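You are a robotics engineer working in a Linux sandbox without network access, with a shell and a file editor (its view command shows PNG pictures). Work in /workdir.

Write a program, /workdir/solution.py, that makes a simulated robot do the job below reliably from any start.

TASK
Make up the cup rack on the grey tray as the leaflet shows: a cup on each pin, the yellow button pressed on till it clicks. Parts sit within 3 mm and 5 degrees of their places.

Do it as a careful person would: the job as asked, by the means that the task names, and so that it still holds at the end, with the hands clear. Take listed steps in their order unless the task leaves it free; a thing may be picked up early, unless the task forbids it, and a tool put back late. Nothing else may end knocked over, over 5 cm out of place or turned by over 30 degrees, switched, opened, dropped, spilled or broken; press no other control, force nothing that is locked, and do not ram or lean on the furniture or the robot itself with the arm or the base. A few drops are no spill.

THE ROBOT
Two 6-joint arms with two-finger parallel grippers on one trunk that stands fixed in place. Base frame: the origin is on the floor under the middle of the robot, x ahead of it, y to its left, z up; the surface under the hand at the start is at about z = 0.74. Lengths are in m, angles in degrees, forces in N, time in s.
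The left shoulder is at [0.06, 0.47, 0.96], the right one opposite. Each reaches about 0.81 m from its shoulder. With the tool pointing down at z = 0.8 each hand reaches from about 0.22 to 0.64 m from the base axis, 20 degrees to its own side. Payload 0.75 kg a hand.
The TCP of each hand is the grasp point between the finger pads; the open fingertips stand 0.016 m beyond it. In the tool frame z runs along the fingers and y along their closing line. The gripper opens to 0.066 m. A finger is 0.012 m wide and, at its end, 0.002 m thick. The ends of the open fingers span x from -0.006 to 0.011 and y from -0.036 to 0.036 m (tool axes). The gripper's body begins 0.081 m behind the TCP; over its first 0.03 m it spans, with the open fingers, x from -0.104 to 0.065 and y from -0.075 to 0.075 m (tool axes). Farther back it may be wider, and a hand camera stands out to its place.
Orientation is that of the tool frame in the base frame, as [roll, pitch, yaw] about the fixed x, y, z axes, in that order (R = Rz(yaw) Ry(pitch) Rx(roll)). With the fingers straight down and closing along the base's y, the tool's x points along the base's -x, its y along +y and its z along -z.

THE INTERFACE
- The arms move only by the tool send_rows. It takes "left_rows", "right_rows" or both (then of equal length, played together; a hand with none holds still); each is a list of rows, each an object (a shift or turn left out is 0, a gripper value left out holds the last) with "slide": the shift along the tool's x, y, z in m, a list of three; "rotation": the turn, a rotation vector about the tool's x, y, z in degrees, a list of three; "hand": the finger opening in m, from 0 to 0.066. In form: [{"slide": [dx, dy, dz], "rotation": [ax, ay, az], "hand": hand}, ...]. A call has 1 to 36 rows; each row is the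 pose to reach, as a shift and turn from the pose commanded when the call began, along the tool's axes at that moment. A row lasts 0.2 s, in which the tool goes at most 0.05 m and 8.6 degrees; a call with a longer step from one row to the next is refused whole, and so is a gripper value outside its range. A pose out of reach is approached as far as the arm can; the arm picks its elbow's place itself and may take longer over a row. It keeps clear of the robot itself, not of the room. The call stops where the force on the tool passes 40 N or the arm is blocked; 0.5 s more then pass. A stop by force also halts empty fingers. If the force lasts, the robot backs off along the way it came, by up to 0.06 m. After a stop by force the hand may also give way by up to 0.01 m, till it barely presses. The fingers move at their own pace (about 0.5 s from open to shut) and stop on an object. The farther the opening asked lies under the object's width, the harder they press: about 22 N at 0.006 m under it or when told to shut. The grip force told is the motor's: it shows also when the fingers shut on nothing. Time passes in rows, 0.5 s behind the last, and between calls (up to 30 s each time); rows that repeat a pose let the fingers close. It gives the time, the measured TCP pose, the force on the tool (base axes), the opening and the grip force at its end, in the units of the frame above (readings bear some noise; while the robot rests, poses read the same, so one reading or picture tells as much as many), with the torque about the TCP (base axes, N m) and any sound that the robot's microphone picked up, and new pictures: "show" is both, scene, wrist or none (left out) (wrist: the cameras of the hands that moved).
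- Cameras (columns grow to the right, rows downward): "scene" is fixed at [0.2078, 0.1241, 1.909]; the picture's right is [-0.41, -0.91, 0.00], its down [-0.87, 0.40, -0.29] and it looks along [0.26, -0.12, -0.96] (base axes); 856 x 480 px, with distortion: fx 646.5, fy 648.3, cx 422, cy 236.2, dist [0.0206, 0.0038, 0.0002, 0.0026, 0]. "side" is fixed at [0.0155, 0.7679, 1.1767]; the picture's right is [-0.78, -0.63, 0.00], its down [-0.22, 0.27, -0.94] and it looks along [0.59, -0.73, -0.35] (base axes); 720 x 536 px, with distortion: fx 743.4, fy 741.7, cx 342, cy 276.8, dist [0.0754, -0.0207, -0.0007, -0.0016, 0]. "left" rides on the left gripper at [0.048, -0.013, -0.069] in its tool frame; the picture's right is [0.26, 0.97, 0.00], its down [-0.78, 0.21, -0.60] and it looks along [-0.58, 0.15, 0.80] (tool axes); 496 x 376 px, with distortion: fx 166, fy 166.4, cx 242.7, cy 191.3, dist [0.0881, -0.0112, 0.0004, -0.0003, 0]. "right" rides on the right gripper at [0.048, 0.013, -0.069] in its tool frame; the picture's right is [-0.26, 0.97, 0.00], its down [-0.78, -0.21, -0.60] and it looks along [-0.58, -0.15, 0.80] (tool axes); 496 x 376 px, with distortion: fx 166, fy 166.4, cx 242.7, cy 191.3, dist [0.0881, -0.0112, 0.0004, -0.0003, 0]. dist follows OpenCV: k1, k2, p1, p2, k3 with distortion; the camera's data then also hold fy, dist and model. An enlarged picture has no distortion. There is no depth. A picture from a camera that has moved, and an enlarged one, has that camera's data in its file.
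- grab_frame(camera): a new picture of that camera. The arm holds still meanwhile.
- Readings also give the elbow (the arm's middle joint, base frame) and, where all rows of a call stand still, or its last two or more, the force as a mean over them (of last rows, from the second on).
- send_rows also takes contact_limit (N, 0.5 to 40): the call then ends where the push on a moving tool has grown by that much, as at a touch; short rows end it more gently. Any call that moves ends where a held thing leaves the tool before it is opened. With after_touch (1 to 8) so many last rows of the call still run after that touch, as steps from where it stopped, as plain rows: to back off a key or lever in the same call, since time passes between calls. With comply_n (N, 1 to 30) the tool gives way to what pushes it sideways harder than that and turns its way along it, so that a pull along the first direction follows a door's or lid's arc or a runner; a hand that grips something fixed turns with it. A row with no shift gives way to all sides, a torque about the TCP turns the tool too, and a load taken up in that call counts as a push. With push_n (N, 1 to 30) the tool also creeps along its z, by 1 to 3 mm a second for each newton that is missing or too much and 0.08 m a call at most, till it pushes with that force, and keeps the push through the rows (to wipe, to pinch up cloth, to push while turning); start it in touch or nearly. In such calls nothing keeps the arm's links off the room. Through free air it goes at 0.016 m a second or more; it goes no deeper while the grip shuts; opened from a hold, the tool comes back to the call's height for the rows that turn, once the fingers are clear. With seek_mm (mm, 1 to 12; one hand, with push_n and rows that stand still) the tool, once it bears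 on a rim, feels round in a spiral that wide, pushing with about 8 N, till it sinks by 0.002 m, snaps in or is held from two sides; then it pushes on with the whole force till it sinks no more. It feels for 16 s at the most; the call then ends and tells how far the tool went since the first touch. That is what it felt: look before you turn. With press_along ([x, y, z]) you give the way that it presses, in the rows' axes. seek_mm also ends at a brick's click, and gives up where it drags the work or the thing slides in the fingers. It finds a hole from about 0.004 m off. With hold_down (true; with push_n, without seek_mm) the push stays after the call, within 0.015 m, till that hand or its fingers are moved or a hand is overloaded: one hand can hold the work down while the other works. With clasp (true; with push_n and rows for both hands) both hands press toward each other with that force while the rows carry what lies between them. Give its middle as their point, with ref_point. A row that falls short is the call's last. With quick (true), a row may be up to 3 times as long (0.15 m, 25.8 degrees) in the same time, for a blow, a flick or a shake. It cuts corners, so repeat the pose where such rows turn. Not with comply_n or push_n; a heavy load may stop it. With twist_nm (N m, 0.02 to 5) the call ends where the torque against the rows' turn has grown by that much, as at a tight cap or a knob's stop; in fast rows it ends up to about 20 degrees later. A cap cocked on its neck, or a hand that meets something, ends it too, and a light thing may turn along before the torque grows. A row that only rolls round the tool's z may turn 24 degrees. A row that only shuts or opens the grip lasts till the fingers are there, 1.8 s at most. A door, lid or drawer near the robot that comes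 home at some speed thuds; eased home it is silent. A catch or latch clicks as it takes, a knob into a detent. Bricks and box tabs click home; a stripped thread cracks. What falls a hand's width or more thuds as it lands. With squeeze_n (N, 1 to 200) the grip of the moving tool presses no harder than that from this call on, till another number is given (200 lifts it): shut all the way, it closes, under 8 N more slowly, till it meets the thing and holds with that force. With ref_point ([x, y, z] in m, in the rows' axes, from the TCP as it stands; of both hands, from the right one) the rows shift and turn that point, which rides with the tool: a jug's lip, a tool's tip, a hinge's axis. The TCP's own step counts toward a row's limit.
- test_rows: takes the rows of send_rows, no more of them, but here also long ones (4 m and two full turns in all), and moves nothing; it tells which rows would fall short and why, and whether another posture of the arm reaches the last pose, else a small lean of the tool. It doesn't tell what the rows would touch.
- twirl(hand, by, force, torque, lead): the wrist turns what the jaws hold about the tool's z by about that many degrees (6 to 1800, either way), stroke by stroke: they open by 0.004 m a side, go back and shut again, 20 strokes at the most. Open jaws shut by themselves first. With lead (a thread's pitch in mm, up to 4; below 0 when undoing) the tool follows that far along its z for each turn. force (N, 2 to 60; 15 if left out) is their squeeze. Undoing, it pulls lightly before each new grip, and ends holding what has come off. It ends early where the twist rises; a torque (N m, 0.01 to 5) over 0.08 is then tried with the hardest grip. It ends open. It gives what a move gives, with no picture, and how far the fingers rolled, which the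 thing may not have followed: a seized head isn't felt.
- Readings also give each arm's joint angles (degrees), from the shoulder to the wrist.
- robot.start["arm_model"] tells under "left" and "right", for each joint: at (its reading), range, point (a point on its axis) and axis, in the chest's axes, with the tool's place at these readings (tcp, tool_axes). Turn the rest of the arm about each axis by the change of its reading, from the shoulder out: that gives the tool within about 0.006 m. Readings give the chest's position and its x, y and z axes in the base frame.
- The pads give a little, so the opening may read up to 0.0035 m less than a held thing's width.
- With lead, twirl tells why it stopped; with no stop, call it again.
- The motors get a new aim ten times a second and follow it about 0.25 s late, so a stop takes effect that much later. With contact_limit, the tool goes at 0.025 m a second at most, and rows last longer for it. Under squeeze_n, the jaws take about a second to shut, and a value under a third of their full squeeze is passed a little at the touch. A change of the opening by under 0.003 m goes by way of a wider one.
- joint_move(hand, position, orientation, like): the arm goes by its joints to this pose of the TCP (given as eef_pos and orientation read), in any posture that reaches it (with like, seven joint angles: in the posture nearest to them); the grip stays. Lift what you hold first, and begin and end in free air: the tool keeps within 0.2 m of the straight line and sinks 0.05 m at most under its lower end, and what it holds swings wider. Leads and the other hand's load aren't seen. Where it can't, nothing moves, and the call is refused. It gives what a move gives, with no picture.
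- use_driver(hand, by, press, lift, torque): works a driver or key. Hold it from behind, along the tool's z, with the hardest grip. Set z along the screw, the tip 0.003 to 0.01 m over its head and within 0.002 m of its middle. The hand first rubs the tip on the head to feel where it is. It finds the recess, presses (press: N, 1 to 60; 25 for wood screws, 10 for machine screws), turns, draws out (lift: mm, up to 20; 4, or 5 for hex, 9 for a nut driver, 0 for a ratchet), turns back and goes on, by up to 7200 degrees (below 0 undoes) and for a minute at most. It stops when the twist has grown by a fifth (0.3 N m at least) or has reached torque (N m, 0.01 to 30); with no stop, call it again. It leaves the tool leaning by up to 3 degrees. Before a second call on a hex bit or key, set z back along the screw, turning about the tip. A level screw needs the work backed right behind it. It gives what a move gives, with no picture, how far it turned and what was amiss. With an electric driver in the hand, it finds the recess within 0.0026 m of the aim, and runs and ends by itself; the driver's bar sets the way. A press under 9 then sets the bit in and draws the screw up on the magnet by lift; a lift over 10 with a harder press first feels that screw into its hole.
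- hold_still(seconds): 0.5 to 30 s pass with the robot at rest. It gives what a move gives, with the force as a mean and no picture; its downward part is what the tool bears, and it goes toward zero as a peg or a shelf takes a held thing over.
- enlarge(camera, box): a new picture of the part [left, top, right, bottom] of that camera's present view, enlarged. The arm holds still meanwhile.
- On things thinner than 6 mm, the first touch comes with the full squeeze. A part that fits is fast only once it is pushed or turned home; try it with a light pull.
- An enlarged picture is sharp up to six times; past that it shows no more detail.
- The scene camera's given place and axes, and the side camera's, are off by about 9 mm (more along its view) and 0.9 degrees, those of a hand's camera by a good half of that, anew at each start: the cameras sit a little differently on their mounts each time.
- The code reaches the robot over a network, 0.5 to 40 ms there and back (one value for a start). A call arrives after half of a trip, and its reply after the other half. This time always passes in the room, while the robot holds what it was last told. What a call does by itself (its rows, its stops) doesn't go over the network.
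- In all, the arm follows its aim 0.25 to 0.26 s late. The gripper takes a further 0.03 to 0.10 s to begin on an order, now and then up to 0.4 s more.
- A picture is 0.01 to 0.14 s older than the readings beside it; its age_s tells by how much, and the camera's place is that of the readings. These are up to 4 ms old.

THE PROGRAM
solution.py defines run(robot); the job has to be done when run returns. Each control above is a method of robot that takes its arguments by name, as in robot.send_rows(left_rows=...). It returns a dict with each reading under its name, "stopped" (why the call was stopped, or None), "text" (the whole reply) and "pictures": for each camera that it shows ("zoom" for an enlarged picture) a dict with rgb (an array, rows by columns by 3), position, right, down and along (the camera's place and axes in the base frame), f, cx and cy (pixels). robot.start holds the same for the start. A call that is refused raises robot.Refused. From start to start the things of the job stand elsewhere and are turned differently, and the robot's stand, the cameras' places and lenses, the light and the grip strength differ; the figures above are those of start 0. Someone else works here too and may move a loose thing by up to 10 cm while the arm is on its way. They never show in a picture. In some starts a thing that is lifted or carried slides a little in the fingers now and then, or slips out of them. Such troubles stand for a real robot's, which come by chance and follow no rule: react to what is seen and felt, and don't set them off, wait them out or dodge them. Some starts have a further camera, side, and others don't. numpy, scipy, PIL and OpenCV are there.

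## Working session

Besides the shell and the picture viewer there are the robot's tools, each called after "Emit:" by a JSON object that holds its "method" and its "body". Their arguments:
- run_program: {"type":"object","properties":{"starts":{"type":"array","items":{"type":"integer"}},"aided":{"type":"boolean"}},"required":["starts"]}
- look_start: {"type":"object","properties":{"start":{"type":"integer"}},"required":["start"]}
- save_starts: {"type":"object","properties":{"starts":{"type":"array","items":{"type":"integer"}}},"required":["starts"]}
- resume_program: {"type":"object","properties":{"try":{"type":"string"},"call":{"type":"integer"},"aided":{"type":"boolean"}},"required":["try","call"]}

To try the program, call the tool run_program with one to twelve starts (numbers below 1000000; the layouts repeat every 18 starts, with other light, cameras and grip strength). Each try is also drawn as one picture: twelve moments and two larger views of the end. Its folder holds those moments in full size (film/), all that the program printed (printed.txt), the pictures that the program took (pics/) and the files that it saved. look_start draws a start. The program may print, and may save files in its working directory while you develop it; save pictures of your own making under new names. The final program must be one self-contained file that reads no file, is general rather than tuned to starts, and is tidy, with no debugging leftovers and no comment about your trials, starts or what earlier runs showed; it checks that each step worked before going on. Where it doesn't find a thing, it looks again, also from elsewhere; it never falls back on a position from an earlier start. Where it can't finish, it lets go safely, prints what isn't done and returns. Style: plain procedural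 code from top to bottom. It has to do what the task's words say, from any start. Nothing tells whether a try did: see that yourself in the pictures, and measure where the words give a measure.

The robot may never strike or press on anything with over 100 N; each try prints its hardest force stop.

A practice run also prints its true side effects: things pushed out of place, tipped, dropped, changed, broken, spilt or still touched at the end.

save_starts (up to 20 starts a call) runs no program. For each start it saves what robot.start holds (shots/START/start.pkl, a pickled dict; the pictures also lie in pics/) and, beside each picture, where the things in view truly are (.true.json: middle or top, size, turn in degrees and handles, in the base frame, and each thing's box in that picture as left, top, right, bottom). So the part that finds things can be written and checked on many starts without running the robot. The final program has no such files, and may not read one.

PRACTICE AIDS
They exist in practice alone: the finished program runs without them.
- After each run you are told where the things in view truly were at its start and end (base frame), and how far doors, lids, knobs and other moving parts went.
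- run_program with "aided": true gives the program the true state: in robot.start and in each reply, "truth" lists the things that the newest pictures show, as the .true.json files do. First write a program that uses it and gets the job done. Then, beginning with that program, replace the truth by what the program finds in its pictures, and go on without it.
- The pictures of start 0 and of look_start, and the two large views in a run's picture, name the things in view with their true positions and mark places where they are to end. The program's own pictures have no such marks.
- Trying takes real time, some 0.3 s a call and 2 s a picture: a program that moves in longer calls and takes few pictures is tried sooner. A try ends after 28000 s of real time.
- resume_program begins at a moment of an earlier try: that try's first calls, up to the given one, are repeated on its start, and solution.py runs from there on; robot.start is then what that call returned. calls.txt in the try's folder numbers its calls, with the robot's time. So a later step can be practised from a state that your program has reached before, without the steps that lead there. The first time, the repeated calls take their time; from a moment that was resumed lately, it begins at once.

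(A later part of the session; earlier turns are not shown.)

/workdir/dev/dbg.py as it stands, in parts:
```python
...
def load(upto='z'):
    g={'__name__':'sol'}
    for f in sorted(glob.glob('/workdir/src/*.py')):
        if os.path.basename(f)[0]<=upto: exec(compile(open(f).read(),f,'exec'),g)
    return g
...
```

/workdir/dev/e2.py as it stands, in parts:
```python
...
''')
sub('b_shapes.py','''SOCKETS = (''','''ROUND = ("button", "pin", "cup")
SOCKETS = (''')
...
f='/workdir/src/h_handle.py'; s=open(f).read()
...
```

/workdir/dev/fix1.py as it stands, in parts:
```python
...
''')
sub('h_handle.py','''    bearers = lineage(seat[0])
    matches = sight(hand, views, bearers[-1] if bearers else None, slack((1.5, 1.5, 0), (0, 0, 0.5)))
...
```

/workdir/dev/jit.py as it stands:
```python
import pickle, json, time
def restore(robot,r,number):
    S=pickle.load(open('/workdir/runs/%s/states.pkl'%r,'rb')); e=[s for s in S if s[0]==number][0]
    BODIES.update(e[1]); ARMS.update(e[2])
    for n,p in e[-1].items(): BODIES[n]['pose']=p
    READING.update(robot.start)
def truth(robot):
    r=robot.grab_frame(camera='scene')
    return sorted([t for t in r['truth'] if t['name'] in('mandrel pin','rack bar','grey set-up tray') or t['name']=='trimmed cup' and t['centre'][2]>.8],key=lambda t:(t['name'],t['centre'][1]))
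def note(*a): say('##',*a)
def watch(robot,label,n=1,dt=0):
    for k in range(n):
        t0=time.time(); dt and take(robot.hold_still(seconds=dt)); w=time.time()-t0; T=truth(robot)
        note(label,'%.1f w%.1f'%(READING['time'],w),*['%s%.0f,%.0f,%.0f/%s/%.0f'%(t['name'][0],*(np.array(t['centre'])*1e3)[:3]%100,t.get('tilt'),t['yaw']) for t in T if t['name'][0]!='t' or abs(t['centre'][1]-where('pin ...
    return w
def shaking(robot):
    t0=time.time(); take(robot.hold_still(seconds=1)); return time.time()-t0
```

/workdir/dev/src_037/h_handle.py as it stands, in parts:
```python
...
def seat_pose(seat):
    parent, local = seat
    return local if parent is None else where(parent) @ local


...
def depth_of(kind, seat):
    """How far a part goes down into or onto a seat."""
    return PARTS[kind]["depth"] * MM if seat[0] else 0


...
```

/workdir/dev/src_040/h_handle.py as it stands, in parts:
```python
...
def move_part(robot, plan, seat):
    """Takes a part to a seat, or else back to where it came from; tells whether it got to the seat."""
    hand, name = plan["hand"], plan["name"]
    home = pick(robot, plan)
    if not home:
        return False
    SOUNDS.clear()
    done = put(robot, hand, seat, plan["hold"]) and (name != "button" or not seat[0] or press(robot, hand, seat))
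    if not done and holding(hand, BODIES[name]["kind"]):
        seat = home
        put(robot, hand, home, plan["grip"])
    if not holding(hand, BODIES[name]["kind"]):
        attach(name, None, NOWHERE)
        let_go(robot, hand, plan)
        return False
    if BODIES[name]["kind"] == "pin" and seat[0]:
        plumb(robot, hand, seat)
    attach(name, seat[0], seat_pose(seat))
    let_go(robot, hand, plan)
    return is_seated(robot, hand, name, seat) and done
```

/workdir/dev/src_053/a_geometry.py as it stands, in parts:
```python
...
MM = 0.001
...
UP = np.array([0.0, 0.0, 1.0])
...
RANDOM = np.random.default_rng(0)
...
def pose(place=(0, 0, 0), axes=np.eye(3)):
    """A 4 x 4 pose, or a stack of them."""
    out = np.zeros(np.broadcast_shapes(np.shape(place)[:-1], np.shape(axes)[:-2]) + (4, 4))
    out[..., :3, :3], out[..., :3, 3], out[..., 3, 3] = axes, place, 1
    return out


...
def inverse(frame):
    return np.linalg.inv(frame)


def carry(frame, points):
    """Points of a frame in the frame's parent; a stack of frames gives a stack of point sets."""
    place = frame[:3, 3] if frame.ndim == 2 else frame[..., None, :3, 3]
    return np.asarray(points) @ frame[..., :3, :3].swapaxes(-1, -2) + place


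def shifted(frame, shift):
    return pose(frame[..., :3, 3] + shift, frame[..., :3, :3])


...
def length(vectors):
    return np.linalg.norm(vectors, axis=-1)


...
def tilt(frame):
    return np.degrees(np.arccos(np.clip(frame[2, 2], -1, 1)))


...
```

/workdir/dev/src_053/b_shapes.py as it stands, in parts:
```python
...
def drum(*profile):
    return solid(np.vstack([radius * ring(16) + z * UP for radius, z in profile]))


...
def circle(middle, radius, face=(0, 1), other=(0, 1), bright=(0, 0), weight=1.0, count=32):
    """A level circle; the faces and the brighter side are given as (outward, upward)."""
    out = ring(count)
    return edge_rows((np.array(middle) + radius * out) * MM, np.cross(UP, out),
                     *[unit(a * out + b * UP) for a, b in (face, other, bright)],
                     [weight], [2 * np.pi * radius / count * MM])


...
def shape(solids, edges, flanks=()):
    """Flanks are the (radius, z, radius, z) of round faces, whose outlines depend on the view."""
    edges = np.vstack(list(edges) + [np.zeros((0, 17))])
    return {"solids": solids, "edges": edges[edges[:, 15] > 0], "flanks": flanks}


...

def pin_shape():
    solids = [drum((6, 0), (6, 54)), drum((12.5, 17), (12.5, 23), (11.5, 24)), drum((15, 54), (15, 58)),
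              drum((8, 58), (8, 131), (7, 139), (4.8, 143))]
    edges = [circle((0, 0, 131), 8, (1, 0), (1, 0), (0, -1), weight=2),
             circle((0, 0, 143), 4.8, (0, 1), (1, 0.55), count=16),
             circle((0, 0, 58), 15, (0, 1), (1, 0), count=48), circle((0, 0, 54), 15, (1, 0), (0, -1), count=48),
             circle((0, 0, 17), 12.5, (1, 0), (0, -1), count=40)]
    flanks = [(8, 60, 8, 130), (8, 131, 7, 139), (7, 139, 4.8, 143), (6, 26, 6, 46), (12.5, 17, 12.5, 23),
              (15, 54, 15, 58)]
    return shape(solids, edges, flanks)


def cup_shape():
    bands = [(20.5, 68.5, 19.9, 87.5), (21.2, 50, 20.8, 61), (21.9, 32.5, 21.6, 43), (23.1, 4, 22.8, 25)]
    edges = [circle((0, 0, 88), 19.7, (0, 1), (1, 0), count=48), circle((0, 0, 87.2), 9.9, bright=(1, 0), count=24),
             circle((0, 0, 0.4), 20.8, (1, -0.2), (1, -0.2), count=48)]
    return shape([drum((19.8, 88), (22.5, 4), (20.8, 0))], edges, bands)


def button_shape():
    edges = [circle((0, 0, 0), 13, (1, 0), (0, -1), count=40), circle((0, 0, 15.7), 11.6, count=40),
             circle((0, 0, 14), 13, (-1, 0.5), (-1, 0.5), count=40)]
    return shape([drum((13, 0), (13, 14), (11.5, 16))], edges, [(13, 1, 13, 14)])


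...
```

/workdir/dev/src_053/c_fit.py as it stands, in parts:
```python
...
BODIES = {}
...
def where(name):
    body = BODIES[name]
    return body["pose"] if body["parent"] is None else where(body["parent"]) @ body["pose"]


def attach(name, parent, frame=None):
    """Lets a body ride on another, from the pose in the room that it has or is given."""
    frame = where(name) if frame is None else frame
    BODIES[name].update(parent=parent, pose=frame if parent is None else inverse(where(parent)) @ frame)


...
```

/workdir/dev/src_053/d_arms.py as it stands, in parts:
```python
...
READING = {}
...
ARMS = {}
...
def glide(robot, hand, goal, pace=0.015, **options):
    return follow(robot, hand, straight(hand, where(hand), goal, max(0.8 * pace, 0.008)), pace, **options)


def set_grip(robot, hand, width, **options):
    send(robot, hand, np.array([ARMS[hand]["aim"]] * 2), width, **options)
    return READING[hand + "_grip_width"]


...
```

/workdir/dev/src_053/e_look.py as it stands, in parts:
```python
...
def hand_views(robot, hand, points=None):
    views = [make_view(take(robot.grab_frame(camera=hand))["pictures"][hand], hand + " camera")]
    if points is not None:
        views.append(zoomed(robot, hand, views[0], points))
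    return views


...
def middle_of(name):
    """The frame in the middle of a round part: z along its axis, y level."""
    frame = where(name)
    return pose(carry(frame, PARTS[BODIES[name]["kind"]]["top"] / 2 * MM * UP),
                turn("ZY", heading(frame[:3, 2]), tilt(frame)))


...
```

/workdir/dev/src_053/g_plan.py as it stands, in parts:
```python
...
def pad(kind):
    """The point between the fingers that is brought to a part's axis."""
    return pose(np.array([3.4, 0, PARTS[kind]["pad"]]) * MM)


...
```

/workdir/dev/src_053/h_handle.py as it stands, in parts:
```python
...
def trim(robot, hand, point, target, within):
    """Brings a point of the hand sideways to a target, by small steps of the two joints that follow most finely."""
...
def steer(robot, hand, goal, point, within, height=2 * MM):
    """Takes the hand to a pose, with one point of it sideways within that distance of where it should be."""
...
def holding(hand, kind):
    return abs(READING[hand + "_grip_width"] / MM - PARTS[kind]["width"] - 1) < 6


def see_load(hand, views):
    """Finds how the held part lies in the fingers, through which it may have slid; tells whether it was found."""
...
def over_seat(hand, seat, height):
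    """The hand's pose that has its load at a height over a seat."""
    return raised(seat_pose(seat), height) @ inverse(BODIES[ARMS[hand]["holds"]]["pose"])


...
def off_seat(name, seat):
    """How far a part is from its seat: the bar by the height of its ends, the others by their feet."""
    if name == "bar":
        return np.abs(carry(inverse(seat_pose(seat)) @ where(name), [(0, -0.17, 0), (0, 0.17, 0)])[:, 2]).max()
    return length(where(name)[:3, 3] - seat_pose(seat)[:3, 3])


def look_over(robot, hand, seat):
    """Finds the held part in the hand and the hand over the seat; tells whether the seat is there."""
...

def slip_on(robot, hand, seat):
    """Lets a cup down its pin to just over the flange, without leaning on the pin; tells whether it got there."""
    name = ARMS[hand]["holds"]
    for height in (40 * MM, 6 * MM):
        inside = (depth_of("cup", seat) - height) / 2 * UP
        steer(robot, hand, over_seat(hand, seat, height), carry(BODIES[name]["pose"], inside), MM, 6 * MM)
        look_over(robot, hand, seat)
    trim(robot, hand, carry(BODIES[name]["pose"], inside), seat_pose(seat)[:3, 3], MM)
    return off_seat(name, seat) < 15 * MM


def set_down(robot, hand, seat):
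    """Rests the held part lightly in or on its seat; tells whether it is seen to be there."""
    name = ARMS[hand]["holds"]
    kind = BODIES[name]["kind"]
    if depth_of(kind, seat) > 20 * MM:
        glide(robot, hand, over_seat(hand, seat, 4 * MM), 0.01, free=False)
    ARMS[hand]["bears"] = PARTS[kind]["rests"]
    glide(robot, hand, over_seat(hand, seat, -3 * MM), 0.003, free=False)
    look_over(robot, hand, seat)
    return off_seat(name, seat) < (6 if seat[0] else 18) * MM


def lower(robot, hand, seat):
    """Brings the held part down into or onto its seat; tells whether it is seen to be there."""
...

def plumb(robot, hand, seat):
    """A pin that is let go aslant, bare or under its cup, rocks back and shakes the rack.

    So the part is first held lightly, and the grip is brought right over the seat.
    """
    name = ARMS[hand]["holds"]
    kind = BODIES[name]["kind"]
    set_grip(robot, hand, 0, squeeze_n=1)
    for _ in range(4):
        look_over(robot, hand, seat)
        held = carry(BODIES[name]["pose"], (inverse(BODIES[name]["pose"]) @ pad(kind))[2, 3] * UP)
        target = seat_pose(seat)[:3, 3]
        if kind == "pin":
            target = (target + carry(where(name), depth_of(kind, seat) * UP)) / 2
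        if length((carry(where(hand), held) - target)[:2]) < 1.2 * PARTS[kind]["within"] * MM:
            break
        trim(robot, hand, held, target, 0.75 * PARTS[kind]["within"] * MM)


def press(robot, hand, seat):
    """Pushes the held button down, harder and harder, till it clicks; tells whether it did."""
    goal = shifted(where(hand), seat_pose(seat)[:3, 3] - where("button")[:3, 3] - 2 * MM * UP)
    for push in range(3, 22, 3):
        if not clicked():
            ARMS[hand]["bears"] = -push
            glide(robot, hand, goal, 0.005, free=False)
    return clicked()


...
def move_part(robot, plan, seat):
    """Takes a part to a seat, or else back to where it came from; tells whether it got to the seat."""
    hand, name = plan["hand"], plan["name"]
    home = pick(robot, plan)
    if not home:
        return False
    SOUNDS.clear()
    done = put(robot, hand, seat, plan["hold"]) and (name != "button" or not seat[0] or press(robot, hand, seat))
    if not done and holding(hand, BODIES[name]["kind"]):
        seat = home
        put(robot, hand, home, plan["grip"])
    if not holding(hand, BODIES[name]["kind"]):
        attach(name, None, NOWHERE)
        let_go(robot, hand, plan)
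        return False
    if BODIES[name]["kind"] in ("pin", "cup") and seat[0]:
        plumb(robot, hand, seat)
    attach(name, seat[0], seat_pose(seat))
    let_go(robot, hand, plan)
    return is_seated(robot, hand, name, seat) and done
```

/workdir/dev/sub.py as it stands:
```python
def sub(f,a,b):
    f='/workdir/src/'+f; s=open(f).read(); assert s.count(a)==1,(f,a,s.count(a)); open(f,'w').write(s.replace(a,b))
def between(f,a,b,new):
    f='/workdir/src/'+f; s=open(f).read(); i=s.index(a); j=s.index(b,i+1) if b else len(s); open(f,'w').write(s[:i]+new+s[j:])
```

```bash
cd /workdir/dev; cat > ed1.py <<'E'
from sub import *
between('b_shapes.py','def pin_shape','def button_shape','''def pin_shape():
    solids = [drum((6, 0), (6, 54)), drum((12.5, 17), (12.5, 23), (11.5, 24)), drum((15, 54), (15, 57.6)),
              drum((8, 57.6), (8, 131), (7, 139), (4.8, 143))]
    edges = [circle((0, 0, 130), 7.9, (1, 0), (1, 0), (0, -1), weight=2),
             circle((0, 0, 143), 4.7, (0, 1), (1, 0.55), count=16),
             circle((0, 0, 57.5), 14.9, (0, 1), (1, 0), count=48), circle((0, 0, 53.5), 14.9, (1, 0), (0, -1), count=48),
             circle((0, 0, 16.5), 12.4, (1, 0), (0, -1), count=40)]
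    flanks = [(7.9, 60, 7.9, 130), (7.9, 131, 6.9, 139), (6.9, 139, 4.7, 143), (5.9, 26, 5.9, 46), (12.4, 17, 12.4, 23),
              (14.9, 54, 14.9, 58)]
    return shape(solids, edges, flanks)


def cup_shape():
    bands = [(20.15, 68.5, 19.55, 87.5), (20.85, 50, 20.45, 61), (21.55, 32.5, 21.25, 43), (22.75, 4, 22.45, 25)]
    edges = [circle((0, 0, 87.7), 19.35, (0, 1), (1, 0), count=48), circle((0, 0, 87.2), 9.9, bright=(1, 0), count=24),
             circle((0, 0, 1.6), 20.8, (1, -0.2), (1, -0.2), count=48)]
    return shape([drum((19.45, 87.7), (22.15, 4), (20.2, 0))], edges, bands)


''')
between('h_handle.py','def slip_on','def set_down','''def slip_on(robot, hand, seat):
    """Lets a cup down its pin till it hangs just over the flange, clear of the pin; tells whether it got there."""
    name = ARMS[hand]["holds"]
    for height in (40 * MM, 5 * MM):
        inside = (depth_of("cup", seat) - 10 * MM - height) / 2 * UP
        steer(robot, hand, over_seat(hand, seat, height), carry(BODIES[name]["pose"], inside), 0.8 * MM, 6 * MM)
        look_over(robot, hand, seat)
    for _ in range(5):
        ends = carry(inverse(seat_pose(seat)) @ where(name), [0 * inside, 2 * inside])[:, :2]
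        if length(ends).max() < MM or not holding(hand, "cup"):
            break
        if length(ends[1] - ends[0]) > 1.3 * MM:
            glide(robot, hand, over_seat(hand, seat, 5 * MM), 0.005)
        trim(robot, hand, carry(BODIES[name]["pose"], inside), seat_pose(seat)[:3, 3], 0.5 * MM)
        look_over(robot, hand, seat)
    return off_seat(name, seat) < 15 * MM


''')
between('h_handle.py','def plumb','def press','''def plumb(robot, hand, seat):
    """A pin that is let go aslant rocks back and shakes the rack; so it is first held lightly and set upright."""
    name = ARMS[hand]["holds"]
    set_grip(robot, hand, 0, squeeze_n=1)
    for _ in range(4):
        look_over(robot, hand, seat)
        held = carry(BODIES[name]["pose"], (inverse(BODIES[name]["pose"]) @ pad("pin"))[2, 3] * UP)
        target = (seat_pose(seat)[:3, 3] + carry(where(name), depth_of("pin", seat) * UP)) / 2
        if length((carry(where(hand), held) - target)[:2]) < 0.72 * MM:
            break
        trim(robot, hand, held, target, 0.45 * MM)


''')
sub('h_handle.py','''if BODIES[name]["kind"] in ("pin", "cup") and seat[0]:''','''if BODIES[name]["kind"] == "pin" and seat[0]:''')
E
python3 ed1.py; cat > e6.py <<'E'
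def run(robot):
    restore(robot,'046_start222',174); hand='left'; seat=('pin 4',pose((0,0,58*MM))); name='cup 5'; arm=ARMS[hand]
    def state():
        T=truth(robot); p=[t for t in T if t['name'][0]=='m'][-1]; c=[t for t in T if t['name'][0]=='t'][-1]
        return 'pin %d cup %d %s'%(p['tilt'],c['tilt'],(np.array(c['centre'])-np.array(p['centre']))*1e3-(0,0,31)),max(t['tilt'] for t in T)
    def timed(f,*a,**k):
        t0=time.time(); s0=READING['time']; f(*a,**k); return '%.1f/%.1f'%(time.time()-t0,READING['time']-s0)
    for k in range(14):
        c0=_N['call']; P=where(hand)[:3,3]; est=(middle_of(name)[:3,3]-seat_pose(seat)[:3,3])*1e3-(0,0,44); tl=tilt(where(name))
        a=state()[0]; w=timed(set_grip,robot,hand,0); P1=where(hand)[:3,3]
        if k%2: o=timed(set_grip,robot,hand,0,squeeze_n=1)+' '+timed(lambda:set_grip(robot,hand,READING[hand+'_grip_width']+4*MM))
        else: o=''
        o+=' '+timed(set_grip,robot,hand,55*MM,squeeze_n=200); P2=where(hand)[:3,3]; h=shaking(robot); b,worst=state()
        note(k,a,'est',est,'%.1f'%tl,'still',w,(P1-P)*1e3,'open',o,(P2-P1)*1e3,'hold %.1f'%h,b,'calls',c0)
        if worst>1: return note('SHAKES')
        attach(name,None,seat_pose(seat)); set_grip(robot,hand,0,squeeze_n=2); set_grip(robot,hand,0,squeeze_n=200); attach(name,hand); see_load(hand,hand_views(robot,hand))
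        glide(robot,hand,over_seat(hand,seat,95*MM),0.01); glide(robot,hand,shifted(over_seat(hand,seat,110*MM),RANDOM.normal(size=3)*(.006,.006,.003)),0.01)
        if not lower(robot,hand,seat): return note('no lower')
E
cd ..; python3 dev/build.py z dev/jit.py dev/e6.py dev/harness.py
```

```text
2126 lines
```

Emit:
{"method": "resume_program", "body": {"try": "046_start222", "call": 574, "aided": true}}

```text
start 222: the program ran to its end; ended at 1073 s after 269 calls; force stops 0; side effects: mk cup3 is still touched; mk cup3 does not stay where it was left; picture: runs/055_start222/film.png
truly, at the start (base frame, m): rack bar middle [0.668, -0.135, 0.749], turned -96.0 degrees; mandrel pin middle [0.533, -0.407, 0.824], turned -62.0 degrees; trimmed cup middle [0.365, -0.056, 0.784], turned 116.0 degrees; mandrel pin middle [0.586, -0.379, 0.824], turned -62.0 degrees; trimmed cup middle [0.46, 0.304, 0.784], turned -116.0 degrees; mandrel pin middle [0.639, -0.351, 0.824], turned -62.0 degrees; trimmed cup middle [0.474, 0.202, 0.784], turned -106.0 degrees; mandrel pin middle [0.587, -0.446, 0.824], turned -62.0 degrees; trimmed cup middle [0.561, 0.235, 0.784], turned -85.0 degrees; mandrel pin middle [0.64, -0.418, 0.824], turned -62.0 degrees; trimmed cup middle [0.343, 0.07, 0.784], turned 67.0 degrees; lot button middle [0.439, -0.327, 0.748], turned 140.0 degrees; grey set-up tray middle [0.538, -0.09, 0.761], turned -90.0 degrees; pin block middle [0.6, -0.405, 0.755], turned -62.0 degrees
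truly, at the end (base frame, m): rack bar middle [0.537, -0.091, 0.769], turned -90.0 degrees; mandrel pin middle [0.537, -0.231, 0.832], turned -46.0 degrees; trimmed cup middle [0.536, -0.162, 0.863], turned 140.0 degrees; mandrel pin middle [0.537, -0.091, 0.832], turned -69.0 degrees; trimmed cup middle [0.46, 0.304, 0.784], turned -116.0 degrees; mandrel pin middle [0.537, -0.021, 0.832], turned -64.0 degrees; trimmed cup middle [0.536, -0.092, 0.863], turned -103.0 degrees; mandrel pin middle [0.537, -0.161, 0.832], turned -55.0 degrees; trimmed cup middle [0.558, -0.108, 0.968], turned -166.0 degrees; trimmed cup middle [0.536, -0.23, 0.863], turned 32.0 degrees; lot button middle [0.492, 0.015, 0.766], turned -165.0 degrees; grey set-up tray middle [0.538, -0.09, 0.761], turned -90.0 degrees; leaflet middle [0.838, 0.039, 0.873], turned -86.0 degrees; pin block middle [0.6, -0.405, 0.755], turned -62.0 degrees
```

```bash
cd /workdir; grep '##' runs/055_start222/trace.txt | cut -c1-220
```

```text
[0 c5 8s] ## 0 pin 1 cup 1 [-1.  1.  4.] est [-0.1  0.9  3.9] 0.9 still 1.4/1.1 [0.1 0.2 0.1] open  1.8/1.5 [-0.9  0.8 -0.9] hold 0.8 pin 0 cup 0 [-1.  0.  0.] calls 0
[9 c35 53s] ## 1 pin 0 cup 0 [0. 0. 3.] est [-0.1  0.3  2.1] 0.4 still 0.8/1.5 [-0.2  0.  -0.3] open 0.9/0.9 2.5/2.0 1.3/1.1 [-1.  -0.8 -0.6] hold 1.0 pin 0 cup 0 [0. 1. 0.] calls 28
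[18 c63 111s] ## 2 pin 0 cup 0 [1. 0. 1.] est [ 0.5 -0.1  0.7] 0.1 still 1.5/1.4 [ 0.1  0.1 -0.3] open  1.5/0.9 [ 0.1  0.1 -0.1] hold 1.3 pin 0 cup 0 [1. 0. 0.] calls 58
[29 c105 191s] ## 3 pin 0 cup 1 [0. 0. 4.] est [ 0.2 -0.2  3. ] 0.5 still 1.0/1.4 [ 0.1  0.1 -0.2] open 1.2/1.0 3.0/2.5 1.6/1.6 [-1.2  0.9 -0.8] hold 1.5 pin 0 cup 0 [-1.  0.  0.] calls 98
[38 c129 239s] ## 4 pin 0 cup 0 [0. 0. 5.] est [ 0.1 -0.4  4.4] 0.2 still 1.4/1.4 [-0.1 -0.  -0.3] open  1.6/1.1 [-0.  -0.3 -0.7] hold 1.2 pin 0 cup 0 [0. 0. 0.] calls 124
[47 c157 297s] ## 5 pin 0 cup 0 [1. 0. 7.] est [0.8 0.1 6.2] 0.2 still 1.4/1.4 [-0.2 -0.  -0.5] open 1.1/0.9 2.8/2.6 1.7/1.6 [-0.5  0.1 -3.4] hold 1.6 pin 0 cup 0 [0. 0. 0.] calls 150
[56 c194 380s] ## 6 pin 0 cup 0 [0. 0. 2.] est [ 0.2 -0.2  0.9] 0.2 still 1.5/1.4 [-0.   0.2 -0.3] open  2.7/2.0 [-0.1  0.2 -0.1] hold 1.4 pin 0 cup 0 [0. 0. 0.] calls 189
[65 c228 441s] ## 7 pin 0 cup 0 [0. 1. 5.] est [0.2 0.4 4.4] 0.3 still 0.8/1.4 [ 0.   0.2 -0.4] open 1.1/0.9 2.8/2.6 1.8/1.6 [-0.7  1.7 -1.4] hold 0.9 pin 0 cup 0 [1. 2. 0.] calls 221
[74 c269 533s] ## no lower
```

```bash
cd /workdir; awk '/## 7 /{f=1} f' runs/055_start222/trace.txt | cut -c1-200 | head -48
```

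```text
[65 c228 441s] ## 7 pin 0 cup 0 [0. 1. 5.] est [0.2 0.4 4.4] 0.3 still 0.8/1.4 [ 0.   0.2 -0.4] open 1.1/0.9 2.8/2.6 1.8/1.6 [-0.7  1.7 -1.4] hold 0.9 pin 0 cup 0 [1. 2. 0.] calls 221
[65 c229 443s]     send_rows l {'squeeze_n': 2, 'n': 2} t989 [536.5  58.1 905.7] F [4.3, -3.6, 2.0] w39.8 2.1   
[65 c230 444s]     send_rows l {'squeeze_n': 200, 'n': 2} t990 [536.3  58.3 905.7] F [-5.6, 4.2, 0.2] w38.9 32.2   
[66 c231 445s]   locate cup 5 0.87 step [-0.1  1.7 -0.7  0.1  0.1  0.5] sd [0.4 0.4 0.5 0.3 0.4 1.5] cup 5:100/0.9
[66 c232 451s]     send_rows l {'n': 15} t993 [ 533.6   60.1 1000.1] F [-11.1, 9.7, -4.1] w38.9 31.5   
[66 c232 451s]       err [-2.8  3.4 -1.7] dq [ 0.3 -9.8 20.6  1.  -2.8  0.3] q [-40.  52.  20.  -3.  88.   3.] way [ 1  1 -1 -1  1 -1]
[66 c233 452s]     send_rows l {'n': 5} t995 [ 533.1   60.7 1013.9] F [11.0, -10.2, 0.4] w38.9 31.6   
[66 c233 452s]       err [-1.2 -0.5  1.4] dq [ -0.8 -34.3  66.1  -0.4 -33.8  -0.9] q [-40.  52.  18.  -3.  89.   3.] way [ 1 -1 -1 -1  1  1]
[67 c235 454s]   locate cup 5 0.86 step [ 1.1 -0.7  0.2 -0.8 -0.7  0.1] sd [0.1 0.1 0.3 0.2 0.2 1.5] cup 5:176/0.9
[68 c235 454s]   locate left 0.74 step [ 0.1  0.2 -0.6 -0.1 -0.   0. ] sd [1.1 1.1 0.5 0.1 0.1 0.2] tray:368/0.8 bar:255/0.6 block:29/0.8 button:68/0.7 pin 1:341/0.8 cup 1:122/0.9 pin 2:38/0.6 cup 2:3
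[68 c236 456s]     send_rows l {'n': 4} t997 [ 531.8   60.9 1007.8] F [-8.8, 7.8, -3.6] w38.9 31.9   
[68 c236 456s]       err [-0.4  2.9  5.7] dq [  0.1 -41.1  71.    3.7 -32.5   0.3] q [-40.  52.  18.  -2.  90.   3.] way [-1  1 -1  1  1 -1]
[68 c237 457s]     send_rows l {'n': 2} t998 [532.2  57.4 997.4] F [16.2, -13.5, 2.0] w38.9 31.4   
[68 c237 457s]       err [-0.2 -1.5 -3.7] dq [ -0.2 -63.8 135.3  -2.  -78.9   0.7] q [-40.  50.  25.  -3.  85.   3.] way [-1  1 -1 -1  1 -1]
[68 c238 459s]     send_rows l {'n': 4} t999 [525.9  64.7 994.8] F [15.3, -12.7, 1.8] w38.9 32.2   
[68 c238 459s]       err [-7.   6.8 -6.4] dq [   0.  -109.1  224.8    1.1 -116.1    1.3] q [-40.  45.  34.  -3.  81.   3.] way [-1  1 -1  1  1 -1]
[68 c241 462s]       trim 12.8 -> 2.3 in 3 z -2.2
[69 c243 463s]   locate cup 5 0.87 step [ 0.3 -0.2 -0.1 -0.1 -0.1  0. ] sd [0.1 0.1 0.3 0.2 0.2 1.5] cup 5:180/0.9
[70 c243 464s]   locate left 0.75 step [ 0.2 -0.3  0.3  0.  -0.   0.1] sd [1.  1.1 0.5 0.1 0.1 0.2] tray:340/0.8 bar:250/0.7 block:25/0.8 button:35/0.7 pin 1:359/0.8 cup 1:108/0.9 pin 2:41/0.7 cup 2:3
[70 c244 467s]     send_rows l {'n': 11} t1005 [ 554.6   38.9 1014.1] F [13.3, -10.6, 1.3] w38.9 32.2   
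[70 c244 467s]       err [ 39.6 -36.9  26.2] dq [  -1.  -185.4  374.1   -6.6 -375.1    9.3] q [-40.  39.  49.  -3.  55.   4.] way [ 1  1 -1 -1  1 -1]
[70 c245 470s]     send_rows l {'n': 23} t1010 [486.1 101.9 972.1] F [11.1, -10.1, -0.3] w38.9 31.5   
[70 c245 470s]       err [-42.1  38.7 -20.6] dq [   0.4 -318.4  636.6    2.4 -379.7    9.8] q [-40.  25.  75.  -2.  54.   4.] way [ 1  1 -1  1  1 -1]
[70 c246 478s]     send_rows l {'n': 36} t1018 [458.1 127.3 956.6] F [9.3, -9.6, -1.8] w38.9 31.7   
[70 c247 481s]     send_rows l {'n': 14} t1021 [367.4 206.8 908.9] F [6.8, -6.7, -1.0] w38.9 31.5   
[70 c247 481s]       err [-165.7  146.4  -83.5] dq [   3.2 -537.1 1079.1    1.3 -568.7   21.2] q [-40.   3. 119.  -2.  35.   5.] way [ 1  1 -1  1  1 -1]
[70 c257 491s]       trim 222.1 -> 186.2 in 10 z -69.3
[70 c257 491s] << centre True
[70 c258 499s]     send_rows l {'n': 36} t1038 [492.4  91.3 999.6] F [-6.9, 7.0, -2.1] w38.9 31.5   
[70 c259 505s]     send_rows l {'n': 36} t1046 [ 575.4   18.  1072.9] F [-11.5, 10.0, -4.3] w38.9 31.7   
[70 c260 511s]     send_rows l {'n': 36} t1054 [ 621.6  -22.4 1138.4] F [-14.3, 10.8, -5.2] w38.9 31.3   
[70 c261 517s]     send_rows l {'n': 36} t1062 [ 631.6  -30.2 1174.8] F [9.0, -8.6, -0.1] w38.7 31.7   
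[70 c262 521s]     send_rows l {'n': 36} t1066 [ 622.8  -20.1 1194.7] F [20.4, -3.5, -2.5] w38.7 32.2  {'left hand out of reach, approached as far as the arm can': 'row 18 (row 18: the arm is stretche
[70 c262 521s]       err [ 144.9 -130.   287.2] dq [  -7.5  -82.   144.4 -171.2 -829.6  170.2] q [-41.  44.  39. -20.   1.  20.] way [0 1 0 0 0 0]
[70 c263 524s]     send_rows l {'n': 36} t1070 [ 629.3  -83.1 1026.5] F [-6.4, 6.5, 6.3] w38.9 32.0  {'left hand out of reach, approached as far as the arm can': 'row 12 (row 12: joint 2 at its end (1
[70 c263 524s]       err [-21.  -85.6  90.5] dq [    7.2   105.2  -382.5 -3032.9  -189.6  -921.6] q [ -40.   70.   22. -125.   19.   90.] way [0 1 0 0 0 0]
[71 c265 526s]   locate cup 5 0.80 step [-0.4 -0.7 -0.7 -0.1  0.9  0.1] sd [0.5 0.4 0.3 0.2 0.3 1.5] cup 5:157/0.8
[71 c265 526s] << centre False
[71 c266 528s]     send_rows l {'n': 36} t1072 [568.1 -64.  966.1] F [2.1, -2.4, 1.8] w38.7 31.3  {'left hand out of reach, approached as far as the arm can': 'row 6 (row 6: joint 2 at its end (1 is a
[71 c266 528s]       err [-73.6  11.3  29.9] dq [   5.5  -70.6  237.5 -114.   346.5  363.3] q [ -40.   70.   45. -149.   58.  140.] way [0 1 0 0 0 0]
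[72 c268 530s]   locate cup 5 0.78 step [-1.   0.6  0.2  0.2  0.4 -0. ] sd [0.9 0.5 0.3 0.3 0.4 1.5] cup 5:184/0.8
[73 c268 530s]   locate left 0.27 step [ 2.  -2.6 -0.2  0.1  0.2 -0.2] sd [0.5 0.6 0.5 0.5 0.4 0.4] pin 1:30/0.3 cup 1:44/0.2
[74 c268 531s]   locate left 0.30 step [ 49.  -15.8 -11.9  -5.4   8.8   0.6] sd [0.5 0.5 0.5 0.5 0.5 0.8] pin 1:75/0.3 cup 1:137/0.3
[74 c268 531s] << centre False
[74 c269 533s]     send_rows l {'n': 36} t1073 [560.6 -60.3 957.8] F [2.8, -2.3, 1.0] w38.7 32.1  {'left hand out of reach, approached as far as the arm can': 'row 1 (row 1: joint 2 at its end (1 is a
[74 c269 533s]       err [-8.1  3.5  1.2] dq [  0.9 -14.5  33.8   2.5  27.8  33.5] q [ -40.   70.   47. -149.   61.  144.] way [0 1 0 0 0 0]
[74 c269 533s] << lower (False, array([  40.6, -202. ,  140.2,  -81.7,  -46.4]))
[74 c269 533s] ## no lower
```

```bash
cd /workdir; python3 - <<'E'
import pickle,glob,numpy as np
np.set_printoptions(precision=2,suppress=True,linewidth=200)
A=[]
for f in sorted(glob.glob('runs/04[06]_*/end.pkl')+glob.glob('runs/053_*/end.pkl')):
    F=pickle.load(open(f,'rb'))[2]; L=np.array([x[1][2] for x in F]); A.append(L)
    if np.abs(L-[0,.55,0,0,.22,0]).max()>2: print(f,L.min(0),L.max(0))
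A=np.vstack(A); print(len(A))
for p in (0.1,1,5,50,95,99,99.9): print(p,np.percentile(A,p,axis=0))
E
sed -n '/^def plan_bar/,$p' src/g_plan.py; awk '/>> try_plan/{n++} n==1' runs/053_start233/trace.txt | cut -c1-220 | sed -n 8,50p
```

```text
runs/040_start209/end.pkl [-0.31  0.23 -0.01 -0.79 -0.97 -0.88] [0.31 1.87 2.12 0.63 0.94 0.7 ]
runs/040_start210/end.pkl [-0.27  0.01 -0.2  -0.81 -0.86 -0.68] [0.38 1.73 2.2  0.42 0.61 0.72]
runs/046_start221/end.pkl [ -0.32 -54.74  -0.01  -4.54 -32.8   -0.63] [  0.26   2.1  115.76   0.64   1.21   9.92]
runs/046_start222/end.pkl [ -0.33  -8.98   0.    -0.5  -10.18  -0.8 ] [ 0.21  1.79 24.86  0.68  0.49  0.5 ]
runs/046_start223/end.pkl [-0.37 -1.02 -0.99 -1.03 -1.14 -2.88] [1.25 1.83 2.72 3.28 2.11 1.02]
runs/046_start224/end.pkl [-0.48 -0.21 -0.15 -0.56 -0.98 -0.83] [0.39 1.87 2.53 0.84 0.64 0.77]
runs/046_start225/end.pkl [-0.28 -0.29 -0.89 -0.77 -1.32 -0.78] [0.3  2.16 2.43 0.49 0.84 0.63]
runs/053_start229/end.pkl [-0.31  0.16 -0.15 -0.56 -0.82 -0.54] [0.32 1.92 2.07 0.4  0.66 0.49]
runs/053_start233/end.pkl [-0.38  0.03 -0.26 -1.73 -1.02 -0.91] [2.26 1.57 1.2  0.48 0.59 0.62]
runs/053_start240/end.pkl [ -0.38  -1.55 -64.8   -1.8   -1.39  -0.65] [12.33 38.12  6.81  0.74 33.3  11.04]
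5954
0.1 [ -0.4  -54.74  -0.89  -4.54  -5.94  -0.95]
1 [-0.29 -0.05 -0.1  -0.81 -0.8  -0.56]
5 [-0.2   0.41  0.15 -0.34 -0.51 -0.36]
50 [-0.01  1.2   0.61  0.    0.01 -0.  ]
95 [0.19 1.75 1.21 0.31 0.46 0.36]
99 [0.45 2.02 2.26 0.54 0.78 0.66]
99.9 [  1.98   2.26 115.76   1.41   1.41   9.92]
def plan_bar(origin, goal):
    """The cheapest way for one hand to carry the bar from one pose to another."""
    best = {"cost": np.inf}
    options = [(cost + SETBACKS["bar", hand, LEANS[k]], hand, k)
               for hand in HANDS for k, cost in enumerate(rough_bar_costs(hand, origin, goal))]
    for cost, hand, k in sorted(options)[:6]:
        if cost >= best["cost"]:
            break
        hold, tipped = BAR_HOLDS[k], origin @ BAR_TIPS @ BAR_HOLDS[k]
        room = clearance(hand, joints_for(hand, tipped), 0.04, ["bar"])
        tips = np.where(room > 2 * MM, TIP_COSTS + strain_costs(hand, tipped) + 6 * np.exp(-room / (5 * MM)), np.inf)
        grips = GRIP_COSTS + bar_station(hand, origin, BAR_GRIPS[k], 0)
        cost = (HOLD_COSTS[k] + tips.min() + grips.min() + strain_costs(hand, raised(goal, 0.035) @ hold)
                + bar_station(hand, goal, hold[None], 0.035)[0] + SETBACKS["bar", hand, LEANS[k]])
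        if cost < best["cost"]:
            best = {"cost": cost, "hand": hand, "name": "bar", "height": 10, "lean": LEANS[k], "hold": hold,
                    "grip": BAR_GRIPS[k, grips.argmin()], "tip": BAR_TIPS[tips.argmin()]}
    return best


def plan_hook(origin, end):
    """The cheapest way to keep the corners of the open fingertips in two of the bar's holes from one pose to another."""
    side, lean, along = (values.ravel() for values in np.meshgrid((0, 180), (15, 22, 28, 34, 40), (-105, -35, 35, 105)))
    grips = pose(np.c_[0 * along, along, 0 * along + 14] * MM, tool_axes(side, lean)) @ pose((-8.3 * MM, 0, -16 * MM))
    way = origin @ twist(np.linspace(0, 1, 9)[:, None] * untwist(inverse(origin) @ end))
    plans = []
    for hand in HANDS:
        room = clearance(hand, joints_for(hand, way[:, None] @ grips).reshape(-1, 6), OPEN, ["bar"]).reshape(9, -1).min(0)
        costs = np.abs(lean - 22) / 25 + np.abs(along) / 70 + np.where(room > 5 * MM, 9 * np.exp(-room / (8 * MM)), np.inf)
        costs += sum(bar_station(hand, frame, grips, 0, len(grips)) for frame in (origin, end))
        plans.append({"cost": costs.min(), "hand": hand, "name": "bar", "height": 10, "grip": grips[costs.argmin()]})
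    return min(plans, key=itemgetter("cost"))


def plan_slide(goal, limit):
    """Where to slide the bar, and how, so that it can be taken to its goal for less than the limit."""
    origin = where("bar")
    x, y, yaw = (values.ravel() for values in np.meshgrid(np.arange(-0.12, 0.05, 0.008), np.arange(-0.15, 0.16, 0.025),
                                                         np.arange(-16, 17, 4)))
    steps = np.c_[x, y, np.zeros((len(x), 3)), np.radians(yaw)]
    ways = origin @ twist(np.linspace(0.25, 1, 4)[:, None, None] * steps)
    outline = SKINS["bar"][(np.abs(SKINS["bar"][:, 2] - 0.012) < 0.004)][::2]
    room = gap(carry(ways, outline), ["bar"])
    free = (room.min(0) > min(gap(carry(origin, outline)[None], ["bar"])[0] - MM, 9 * MM)) & (room[-1] > 11 * MM)
    ends, toll = ways[-1, free], (8 * np.hypot(x, y) + np.abs(yaw) / 16 + 3 * np.exp(-room[-1] / 0.008))[free]
    rough = toll + np.min([rough_bar_costs(hand, ends, goal).min(-1) for hand in HANDS], 0)
    best = {"cost": limit}
    for k in np.argsort(rough)[:150]:
        cost = toll[k] + plan_bar(ends[k], goal)["cost"] if rough[k] < best["cost"] else np.inf
        if cost < best["cost"]:
            plan = plan_hook(origin, ends[k])
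            cost += max(plan["cost"] - 5, 0) / 2
            if cost < best["cost"]:
                best = dict(plan, cost=cost, end=ends[k])
    return best


[12 c38 128s]     send_rows l {'n': 3} t96 [648.4 214.6 769.6] F [-16.0, 4.5, 2.8] w56.0 0.2   
[12 c38 128s]       err [-0.8 -0.3 -2.3] dq [-1.  -1.2  6.9 -0.5 -7.3  1.8] q [-17.  63.  47. -26.  55.  76.] way [-1  1 -1  1 -1 -1]
[13 c39 129s]   locate left 0.82 step [ 0.4 -0.5  0.2 -0.1 -0.1  0.1] sd [1.1 0.7 0.6 0.3 0.1 0.2] tray:11/0.7 bar:174/0.8 block:10/0.7 pin 1:74/0.8 pin 4:20/0.9
[13 c40 130s]     send_rows l {'n': 2} t98 [651.8 211.6 762. ] F [-17.0, 6.8, 3.6] w56.0 0.1   
[13 c40 130s]       err [-0.   1.2 -0.7] dq [ 1.7  3.6 -6.6 -0.3  7.6 -0.8] q [-17.  65.  42. -25.  57.  75.] way [-1  1 -1  1  1 -1]
[13 c40 130s] << approach True
[13 c41 132s]     send_rows l {'n': 2} t99 [652.1 211.7 762. ] F [10.0, -1.6, 3.5] w41.2 29.9   
[13 c42 140s]     send_rows l {'n': 31} t105 [644.3 207.8 764.7] F [16.6, -4.0, -10.6] w41.0 29.6   
[13 c42 140s]       err [ 1.2  2.  -3.2] dq [ 2.2  4.3 -1.4 -4.4 -3.  -0.4] q [-20.  54.  67. -27.  29.  85.] way [-1 -1  1 -1 -1  1]
[13 c43 145s]     send_rows l {'n': 12} t108 [643.3 203.1 802.9] F [15.2, -6.1, -12.5] w40.6 28.0   
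[13 c43 145s]       err [ 1.  -3.5  3.7] dq [ -4.1  -3.9   3.8   1.  -10.9  -3.2] q [-21.  50.  68. -24.  31.  82.] way [-1 -1  1  1  1 -1]
[13 c43 145s] << pick True
[14 c44 146s]   locate bar 0.71 step [-0.8  0.7 -1.1 10.4  1.6  0.7] sd [0.2 0.2 0.2 0.2 1.1 0.2] bar:166/0.7
[14 c44 146s] << SLID bar True [-0.8  0.7 -1.1 10.4  1.6]
[14 c45 157s]     send_rows l {'n': 36} t117 [582.2 196.6 912.5] F [-11.1, 3.2, -3.7] w39.8 26.1   
[14 c46 162s]     send_rows l {'n': 13} t120 [564.2 190.  848.6] F [8.1, 2.2, 3.4] w42.2 29.7   
[14 c46 162s]       err [30.4 23.9 18.6] dq [ 35.5  -9.  -10.2 -22.  -10.8  -8.1] q [-17.  43.  74. -47.  56.  96.] way [ 1  1  1 -1 -1  1]
[14 c46 162s] << travel (True, 'left')
[15 c47 164s]   locate bar 0.37 step [ 0.  -3.9  1.5 -8.   0.5 -0.3] sd [0.3 0.4 0.3 0.2 1.1 0.3] bar:168/0.4
[16 c47 164s]   locate bar 0.36 step [-0.1 -0.2 22.8 -0.4 -0.   0.3] sd [0.4 0.2 0.3 0.3 0.3 0.4] bar:133/0.4
[17 c47 164s]   locate bar 0.36 step [-0.6 -3.4 18.2 -3.4  1.3 -0.4] sd [0.3 0.3 0.3 0.3 0.7 0.3] bar:158/0.4
[17 c47 164s] << SLID bar False [-0. -0.  0. -0. -0.]
[17 c47 164s] << centre False
[17 c48 167s]     send_rows l {'n': 4} t122 [563.3 190.6 839. ] F [5.9, 2.2, 1.3] w42.2 29.9   
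[17 c48 167s]       err [-1.   0.7 -1.1] dq [ 0.7 -0.5  3.5 -1.9 -0.8  1.8] q [-17.  44.  75. -48.  55.  97.] way [ 1  1  1 -1 -1  1]
[18 c49 168s]   locate bar 0.47 step [ 0.4  2.2  1.2  1.7  0.1 -1.8] sd [0.2 0.2 0.2 0.2 0.7 0.2] bar:166/0.5
[19 c49 169s]   locate bar 0.41 step [-0.4  1.3 14.2  2.2  0.8  0.7] sd [0.3 0.2 0.2 0.2 0.4 0.3] bar:146/0.4
[20 c49 169s]   locate bar 0.48 step [ 0.9  1.   7.9 11.6  2.3 -5.7] sd [0.4 0.6 1.1 0.9 0.6 0.3] bar:70/0.5
[20 c49 169s] << SLID bar False [-0. -0.  0. -0. -0.]
[20 c49 169s] << centre False
[20 c50 173s]     send_rows l {'n': 12} t126 [561.6 188.2 858.5] F [5.9, -1.8, -10.7] w41.8 30.4   
[20 c50 173s]       err [-1.6 -2.7 -1.4] dq [-4.1  1.1 -1.   4.1 -0.5  2.8] q [-17.  42.  74. -46.  56.  95.] way [ 1 -1 -1  1  1 -1]
[20 c50 173s] << lower (False, array([28.2, 21.5, 74.6, -2. , -1.7]))
[21 c51 175s]   locate bar 0.33 step [ 0.2  1.6 -0.2  5.3  0.1 -1.3] sd [0.3 0.3 0.3 0.2 0.6 0.2] bar:174/0.3
[22 c51 176s]   locate bar 0.34 step [ 0.  -1.8 24.7 -2.7 -0.2 -0.4] sd [0.4 0.2 0.4 0.3 0.4 0.3] bar:133/0.3
[23 c51 176s]   locate bar 0.38 step [ 0.2  0.6  1.9 14.6  2.2 -5.9] sd [0.5 0.6 1.1 0.9 0.7 0.3] bar:79/0.4
[23 c51 176s] << SLID bar False [-0. -0.  0. -0. -0.]
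[23 c52 183s]     send_rows l {'n': 21} t132 [634.7 195.5 775.4] F [-21.0, 5.9, 0.4] w39.8 26.1   
[23 c52 183s]       err [-17.7 -18.7 -12. ] dq [-19.    6.8   6.8   0.3   9.5   4.2] q [-15.  66.  41. -39.  64.  83.] way [ 1  1  1 -1 -1  1]
[23 c52 183s] << travel (True, 'left')
[24 c53 184s]   locate bar 0.80 step [ 0.5 -0.8  0.   1.9 -1.2 -0.4] sd [0.2 0.1 0.2 0.2 0.5 0.2] bar:176/0.8
[24 c54 186s]     send_rows l {'n': 5} t134 [647.9 206.7 776.5] F [-9.8, 1.1, -0.6] w39.8 26.5   
[24 c54 186s]       err [-3.  -8.3  1.5] dq [-7.5 -0.2 -2.4  0.1  2.3  7. ] q [-14.  67.  40. -42.  63.  85.] way [ 1  1 -1 -1 -1  1]
```

View /workdir/runs/053_start233/film.png

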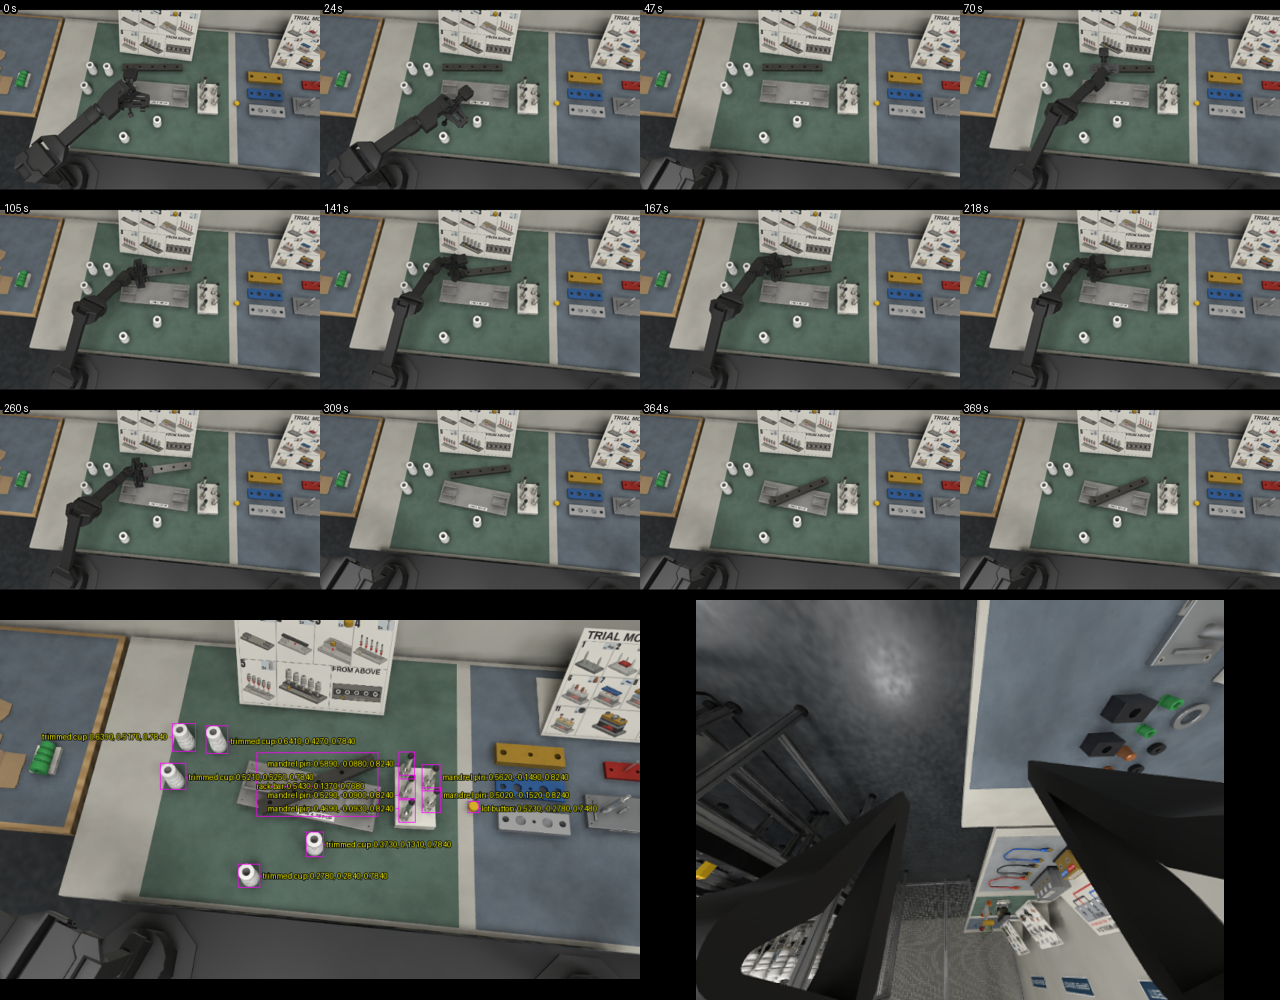

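```bash
cd /workdir; cat dev/pv.py | head -30; head -36 runs/053_start233/trace.txt | tail -22 | cut -c1-200
```

```text
# usage: pv.py run id [id...] -> raw pictures (ov/pNNN) ; id may be Lk for those of locate k
import pickle,sys,cv2,numpy as np
run=sys.argv[1]; S=None; ids=[]
for a in sys.argv[2:]:
    if a[0]=='L':
        S=S or pickle.load(open(f'/workdir/runs/{run}/states.pkl','rb')); k,*off=a[1:].split('+'); v=[s for s in S if s[0]==int(k)][0][3]
        ids+=[v[0]+int(off[0])] if off else v
    else: ids.append(int(a))
I=[]
for i in ids:
    p,c=pickle.load(open(f'/workdir/runs/{run}/ov/p%03d.pkl'%i,'rb')); im=cv2.imdecode(p['rgb'],1)[:,:,::-1].copy(); s=min(800/im.shape[1],520/im.shape[0]); im=cv2.resize(im,None,fx=s,fy=s,interpolation=cv2.INTER_CUBIC)
    im=np.clip(im*(160/max(np.percentile(im,85),30)),0,255).astype('u1')
    im=cv2.copyMakeBorder(im,0,520-len(im),0,800-im.shape[1],0); cv2.putText(im,str(i),(5,25),0,.9,(0,0,255),2); I.append(im)
I+=[I[0]*0]*(len(I)%2); cv2.imwrite('/workdir/dev/a.png',np.vstack([np.hstack(I[k:k+2]) for k in range(0,len(I),2)])); print(ids)
[0 c5 20s] << find ('cup 2', array([270.9, 280.2]))
[0 c5 21s] << find ('cup 3', array([623. , 423.6]))
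[0 c5 21s] << find ('cup 4', array([505. , 517.6]))
[0 c5 21s] << find ('cup 5', array([619.9, 511.7]))
[1 c7 28s] == survey pin 1:187/0.77 pin 2:185/0.67 pin 3:181/0.70 pin 4:192/0.74 pin 5:188/0.76 LOST []
[1 c8 31s]     send_rows l {'n': 27} t24 [342.3 217.1 993.5] F [-4.8, 6.2, -1.4] w66.0 0.0   
[1 c8 31s]       err [-0.1  1.4 -6.5] dq [-0.2  7.   3.3  3.5 -0.3 -2.5] q [-42.  -1. 104.   0.  68.  -0.] way [-1  1 -1  1 -1 -1]
[1 c8 31s] << travel (True, 'left')
[2 c9 33s]   locate left camera 0.95 step [ 4.8  1.7  0.7 -0.3 -0.1  0.3] sd [0.6 0.4 0.4 0.3 0.3 0.1] left+:65/0.9 left-:77/1.0
[3 c9 35s]   locate left 0.77 step [  1.3 -12.4  -0.7   1.   -2.2  -1.7] sd [1.4 1.6 1.2 0.2 0.2 0.2] tray:198/0.8 bar:69/0.8 block:41/0.7 pin 1:46/0.7 cup 1:45/0.9 pin 2:55/0.7 pin 3:26/0.7 cup 3:60/
[3 c9 35s] << look_with_hand (True, 'left', -42)
[3 c10 40s]     send_rows l {'n': 29} t33 [ 157.4  768.1 1077.6] F [-0.3, -5.0, -4.5] w66.0 0.1   
[3 c10 40s]       err [-0.  -3.6  6.8] dq [ -2.4 -12.2  -0.3   0.6   3.1  -2.7] q [ 71. -14. 103.   2.  83.  -1.] way [ 1 -1 -1  1  1 -1]
[3 c10 40s] << travel (True, 'left')
[3 c11 45s]     send_rows r {'n': 27} t39 [ 343.4 -217.6  994.7] F [-3.6, -5.7, -1.2] w66.0 0.0   
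[3 c11 45s]       err [ 1.  -1.9 -5.3] dq [-2.2  6.7  1.4 -2.   0.9 -0.4] q [ 42.  -1. 104.  -0.  68.  -0.] way [ 1  1 -1 -1 -1  1]
[3 c11 45s] << travel (True, 'right')
[4 c12 48s]   locate right camera 0.98 step [-6.  -3.6 -1.2  0.1 -0.1  0.2] sd [0.6 0.4 0.4 0.3 0.3 0.1] right+:77/1.0 right-:64/1.0
[5 c12 52s]   locate right 0.71 step [-0.7  3.6  0.9  1.2 -1.1 -2. ] sd [1.5 2.  1.3 0.3 0.2 0.2] tray:59/0.8 bar:73/0.8 block:72/0.7 button:29/0.9 pin 1:47/0.7 pin 2:61/0.6 cup 2:12/0.7 pin 3:65/0.7 
[5 c12 52s] << look_with_hand (True, 'right', -42)
[5 c13 57s]     send_rows r {'n': 29} t47 [ 154.3 -767.8 1078.3] F [0.0, 1.6, -3.5] w66.0 0.1   
[5 c13 57s]       err [-2.1  2.3  7. ] dq [-1.9 -7.8 -5.5 -0.7  9.  -2.2] q [-73. -15. 103.   1.  83.   1.] way [-1 -1 -1 -1  1  1]
```

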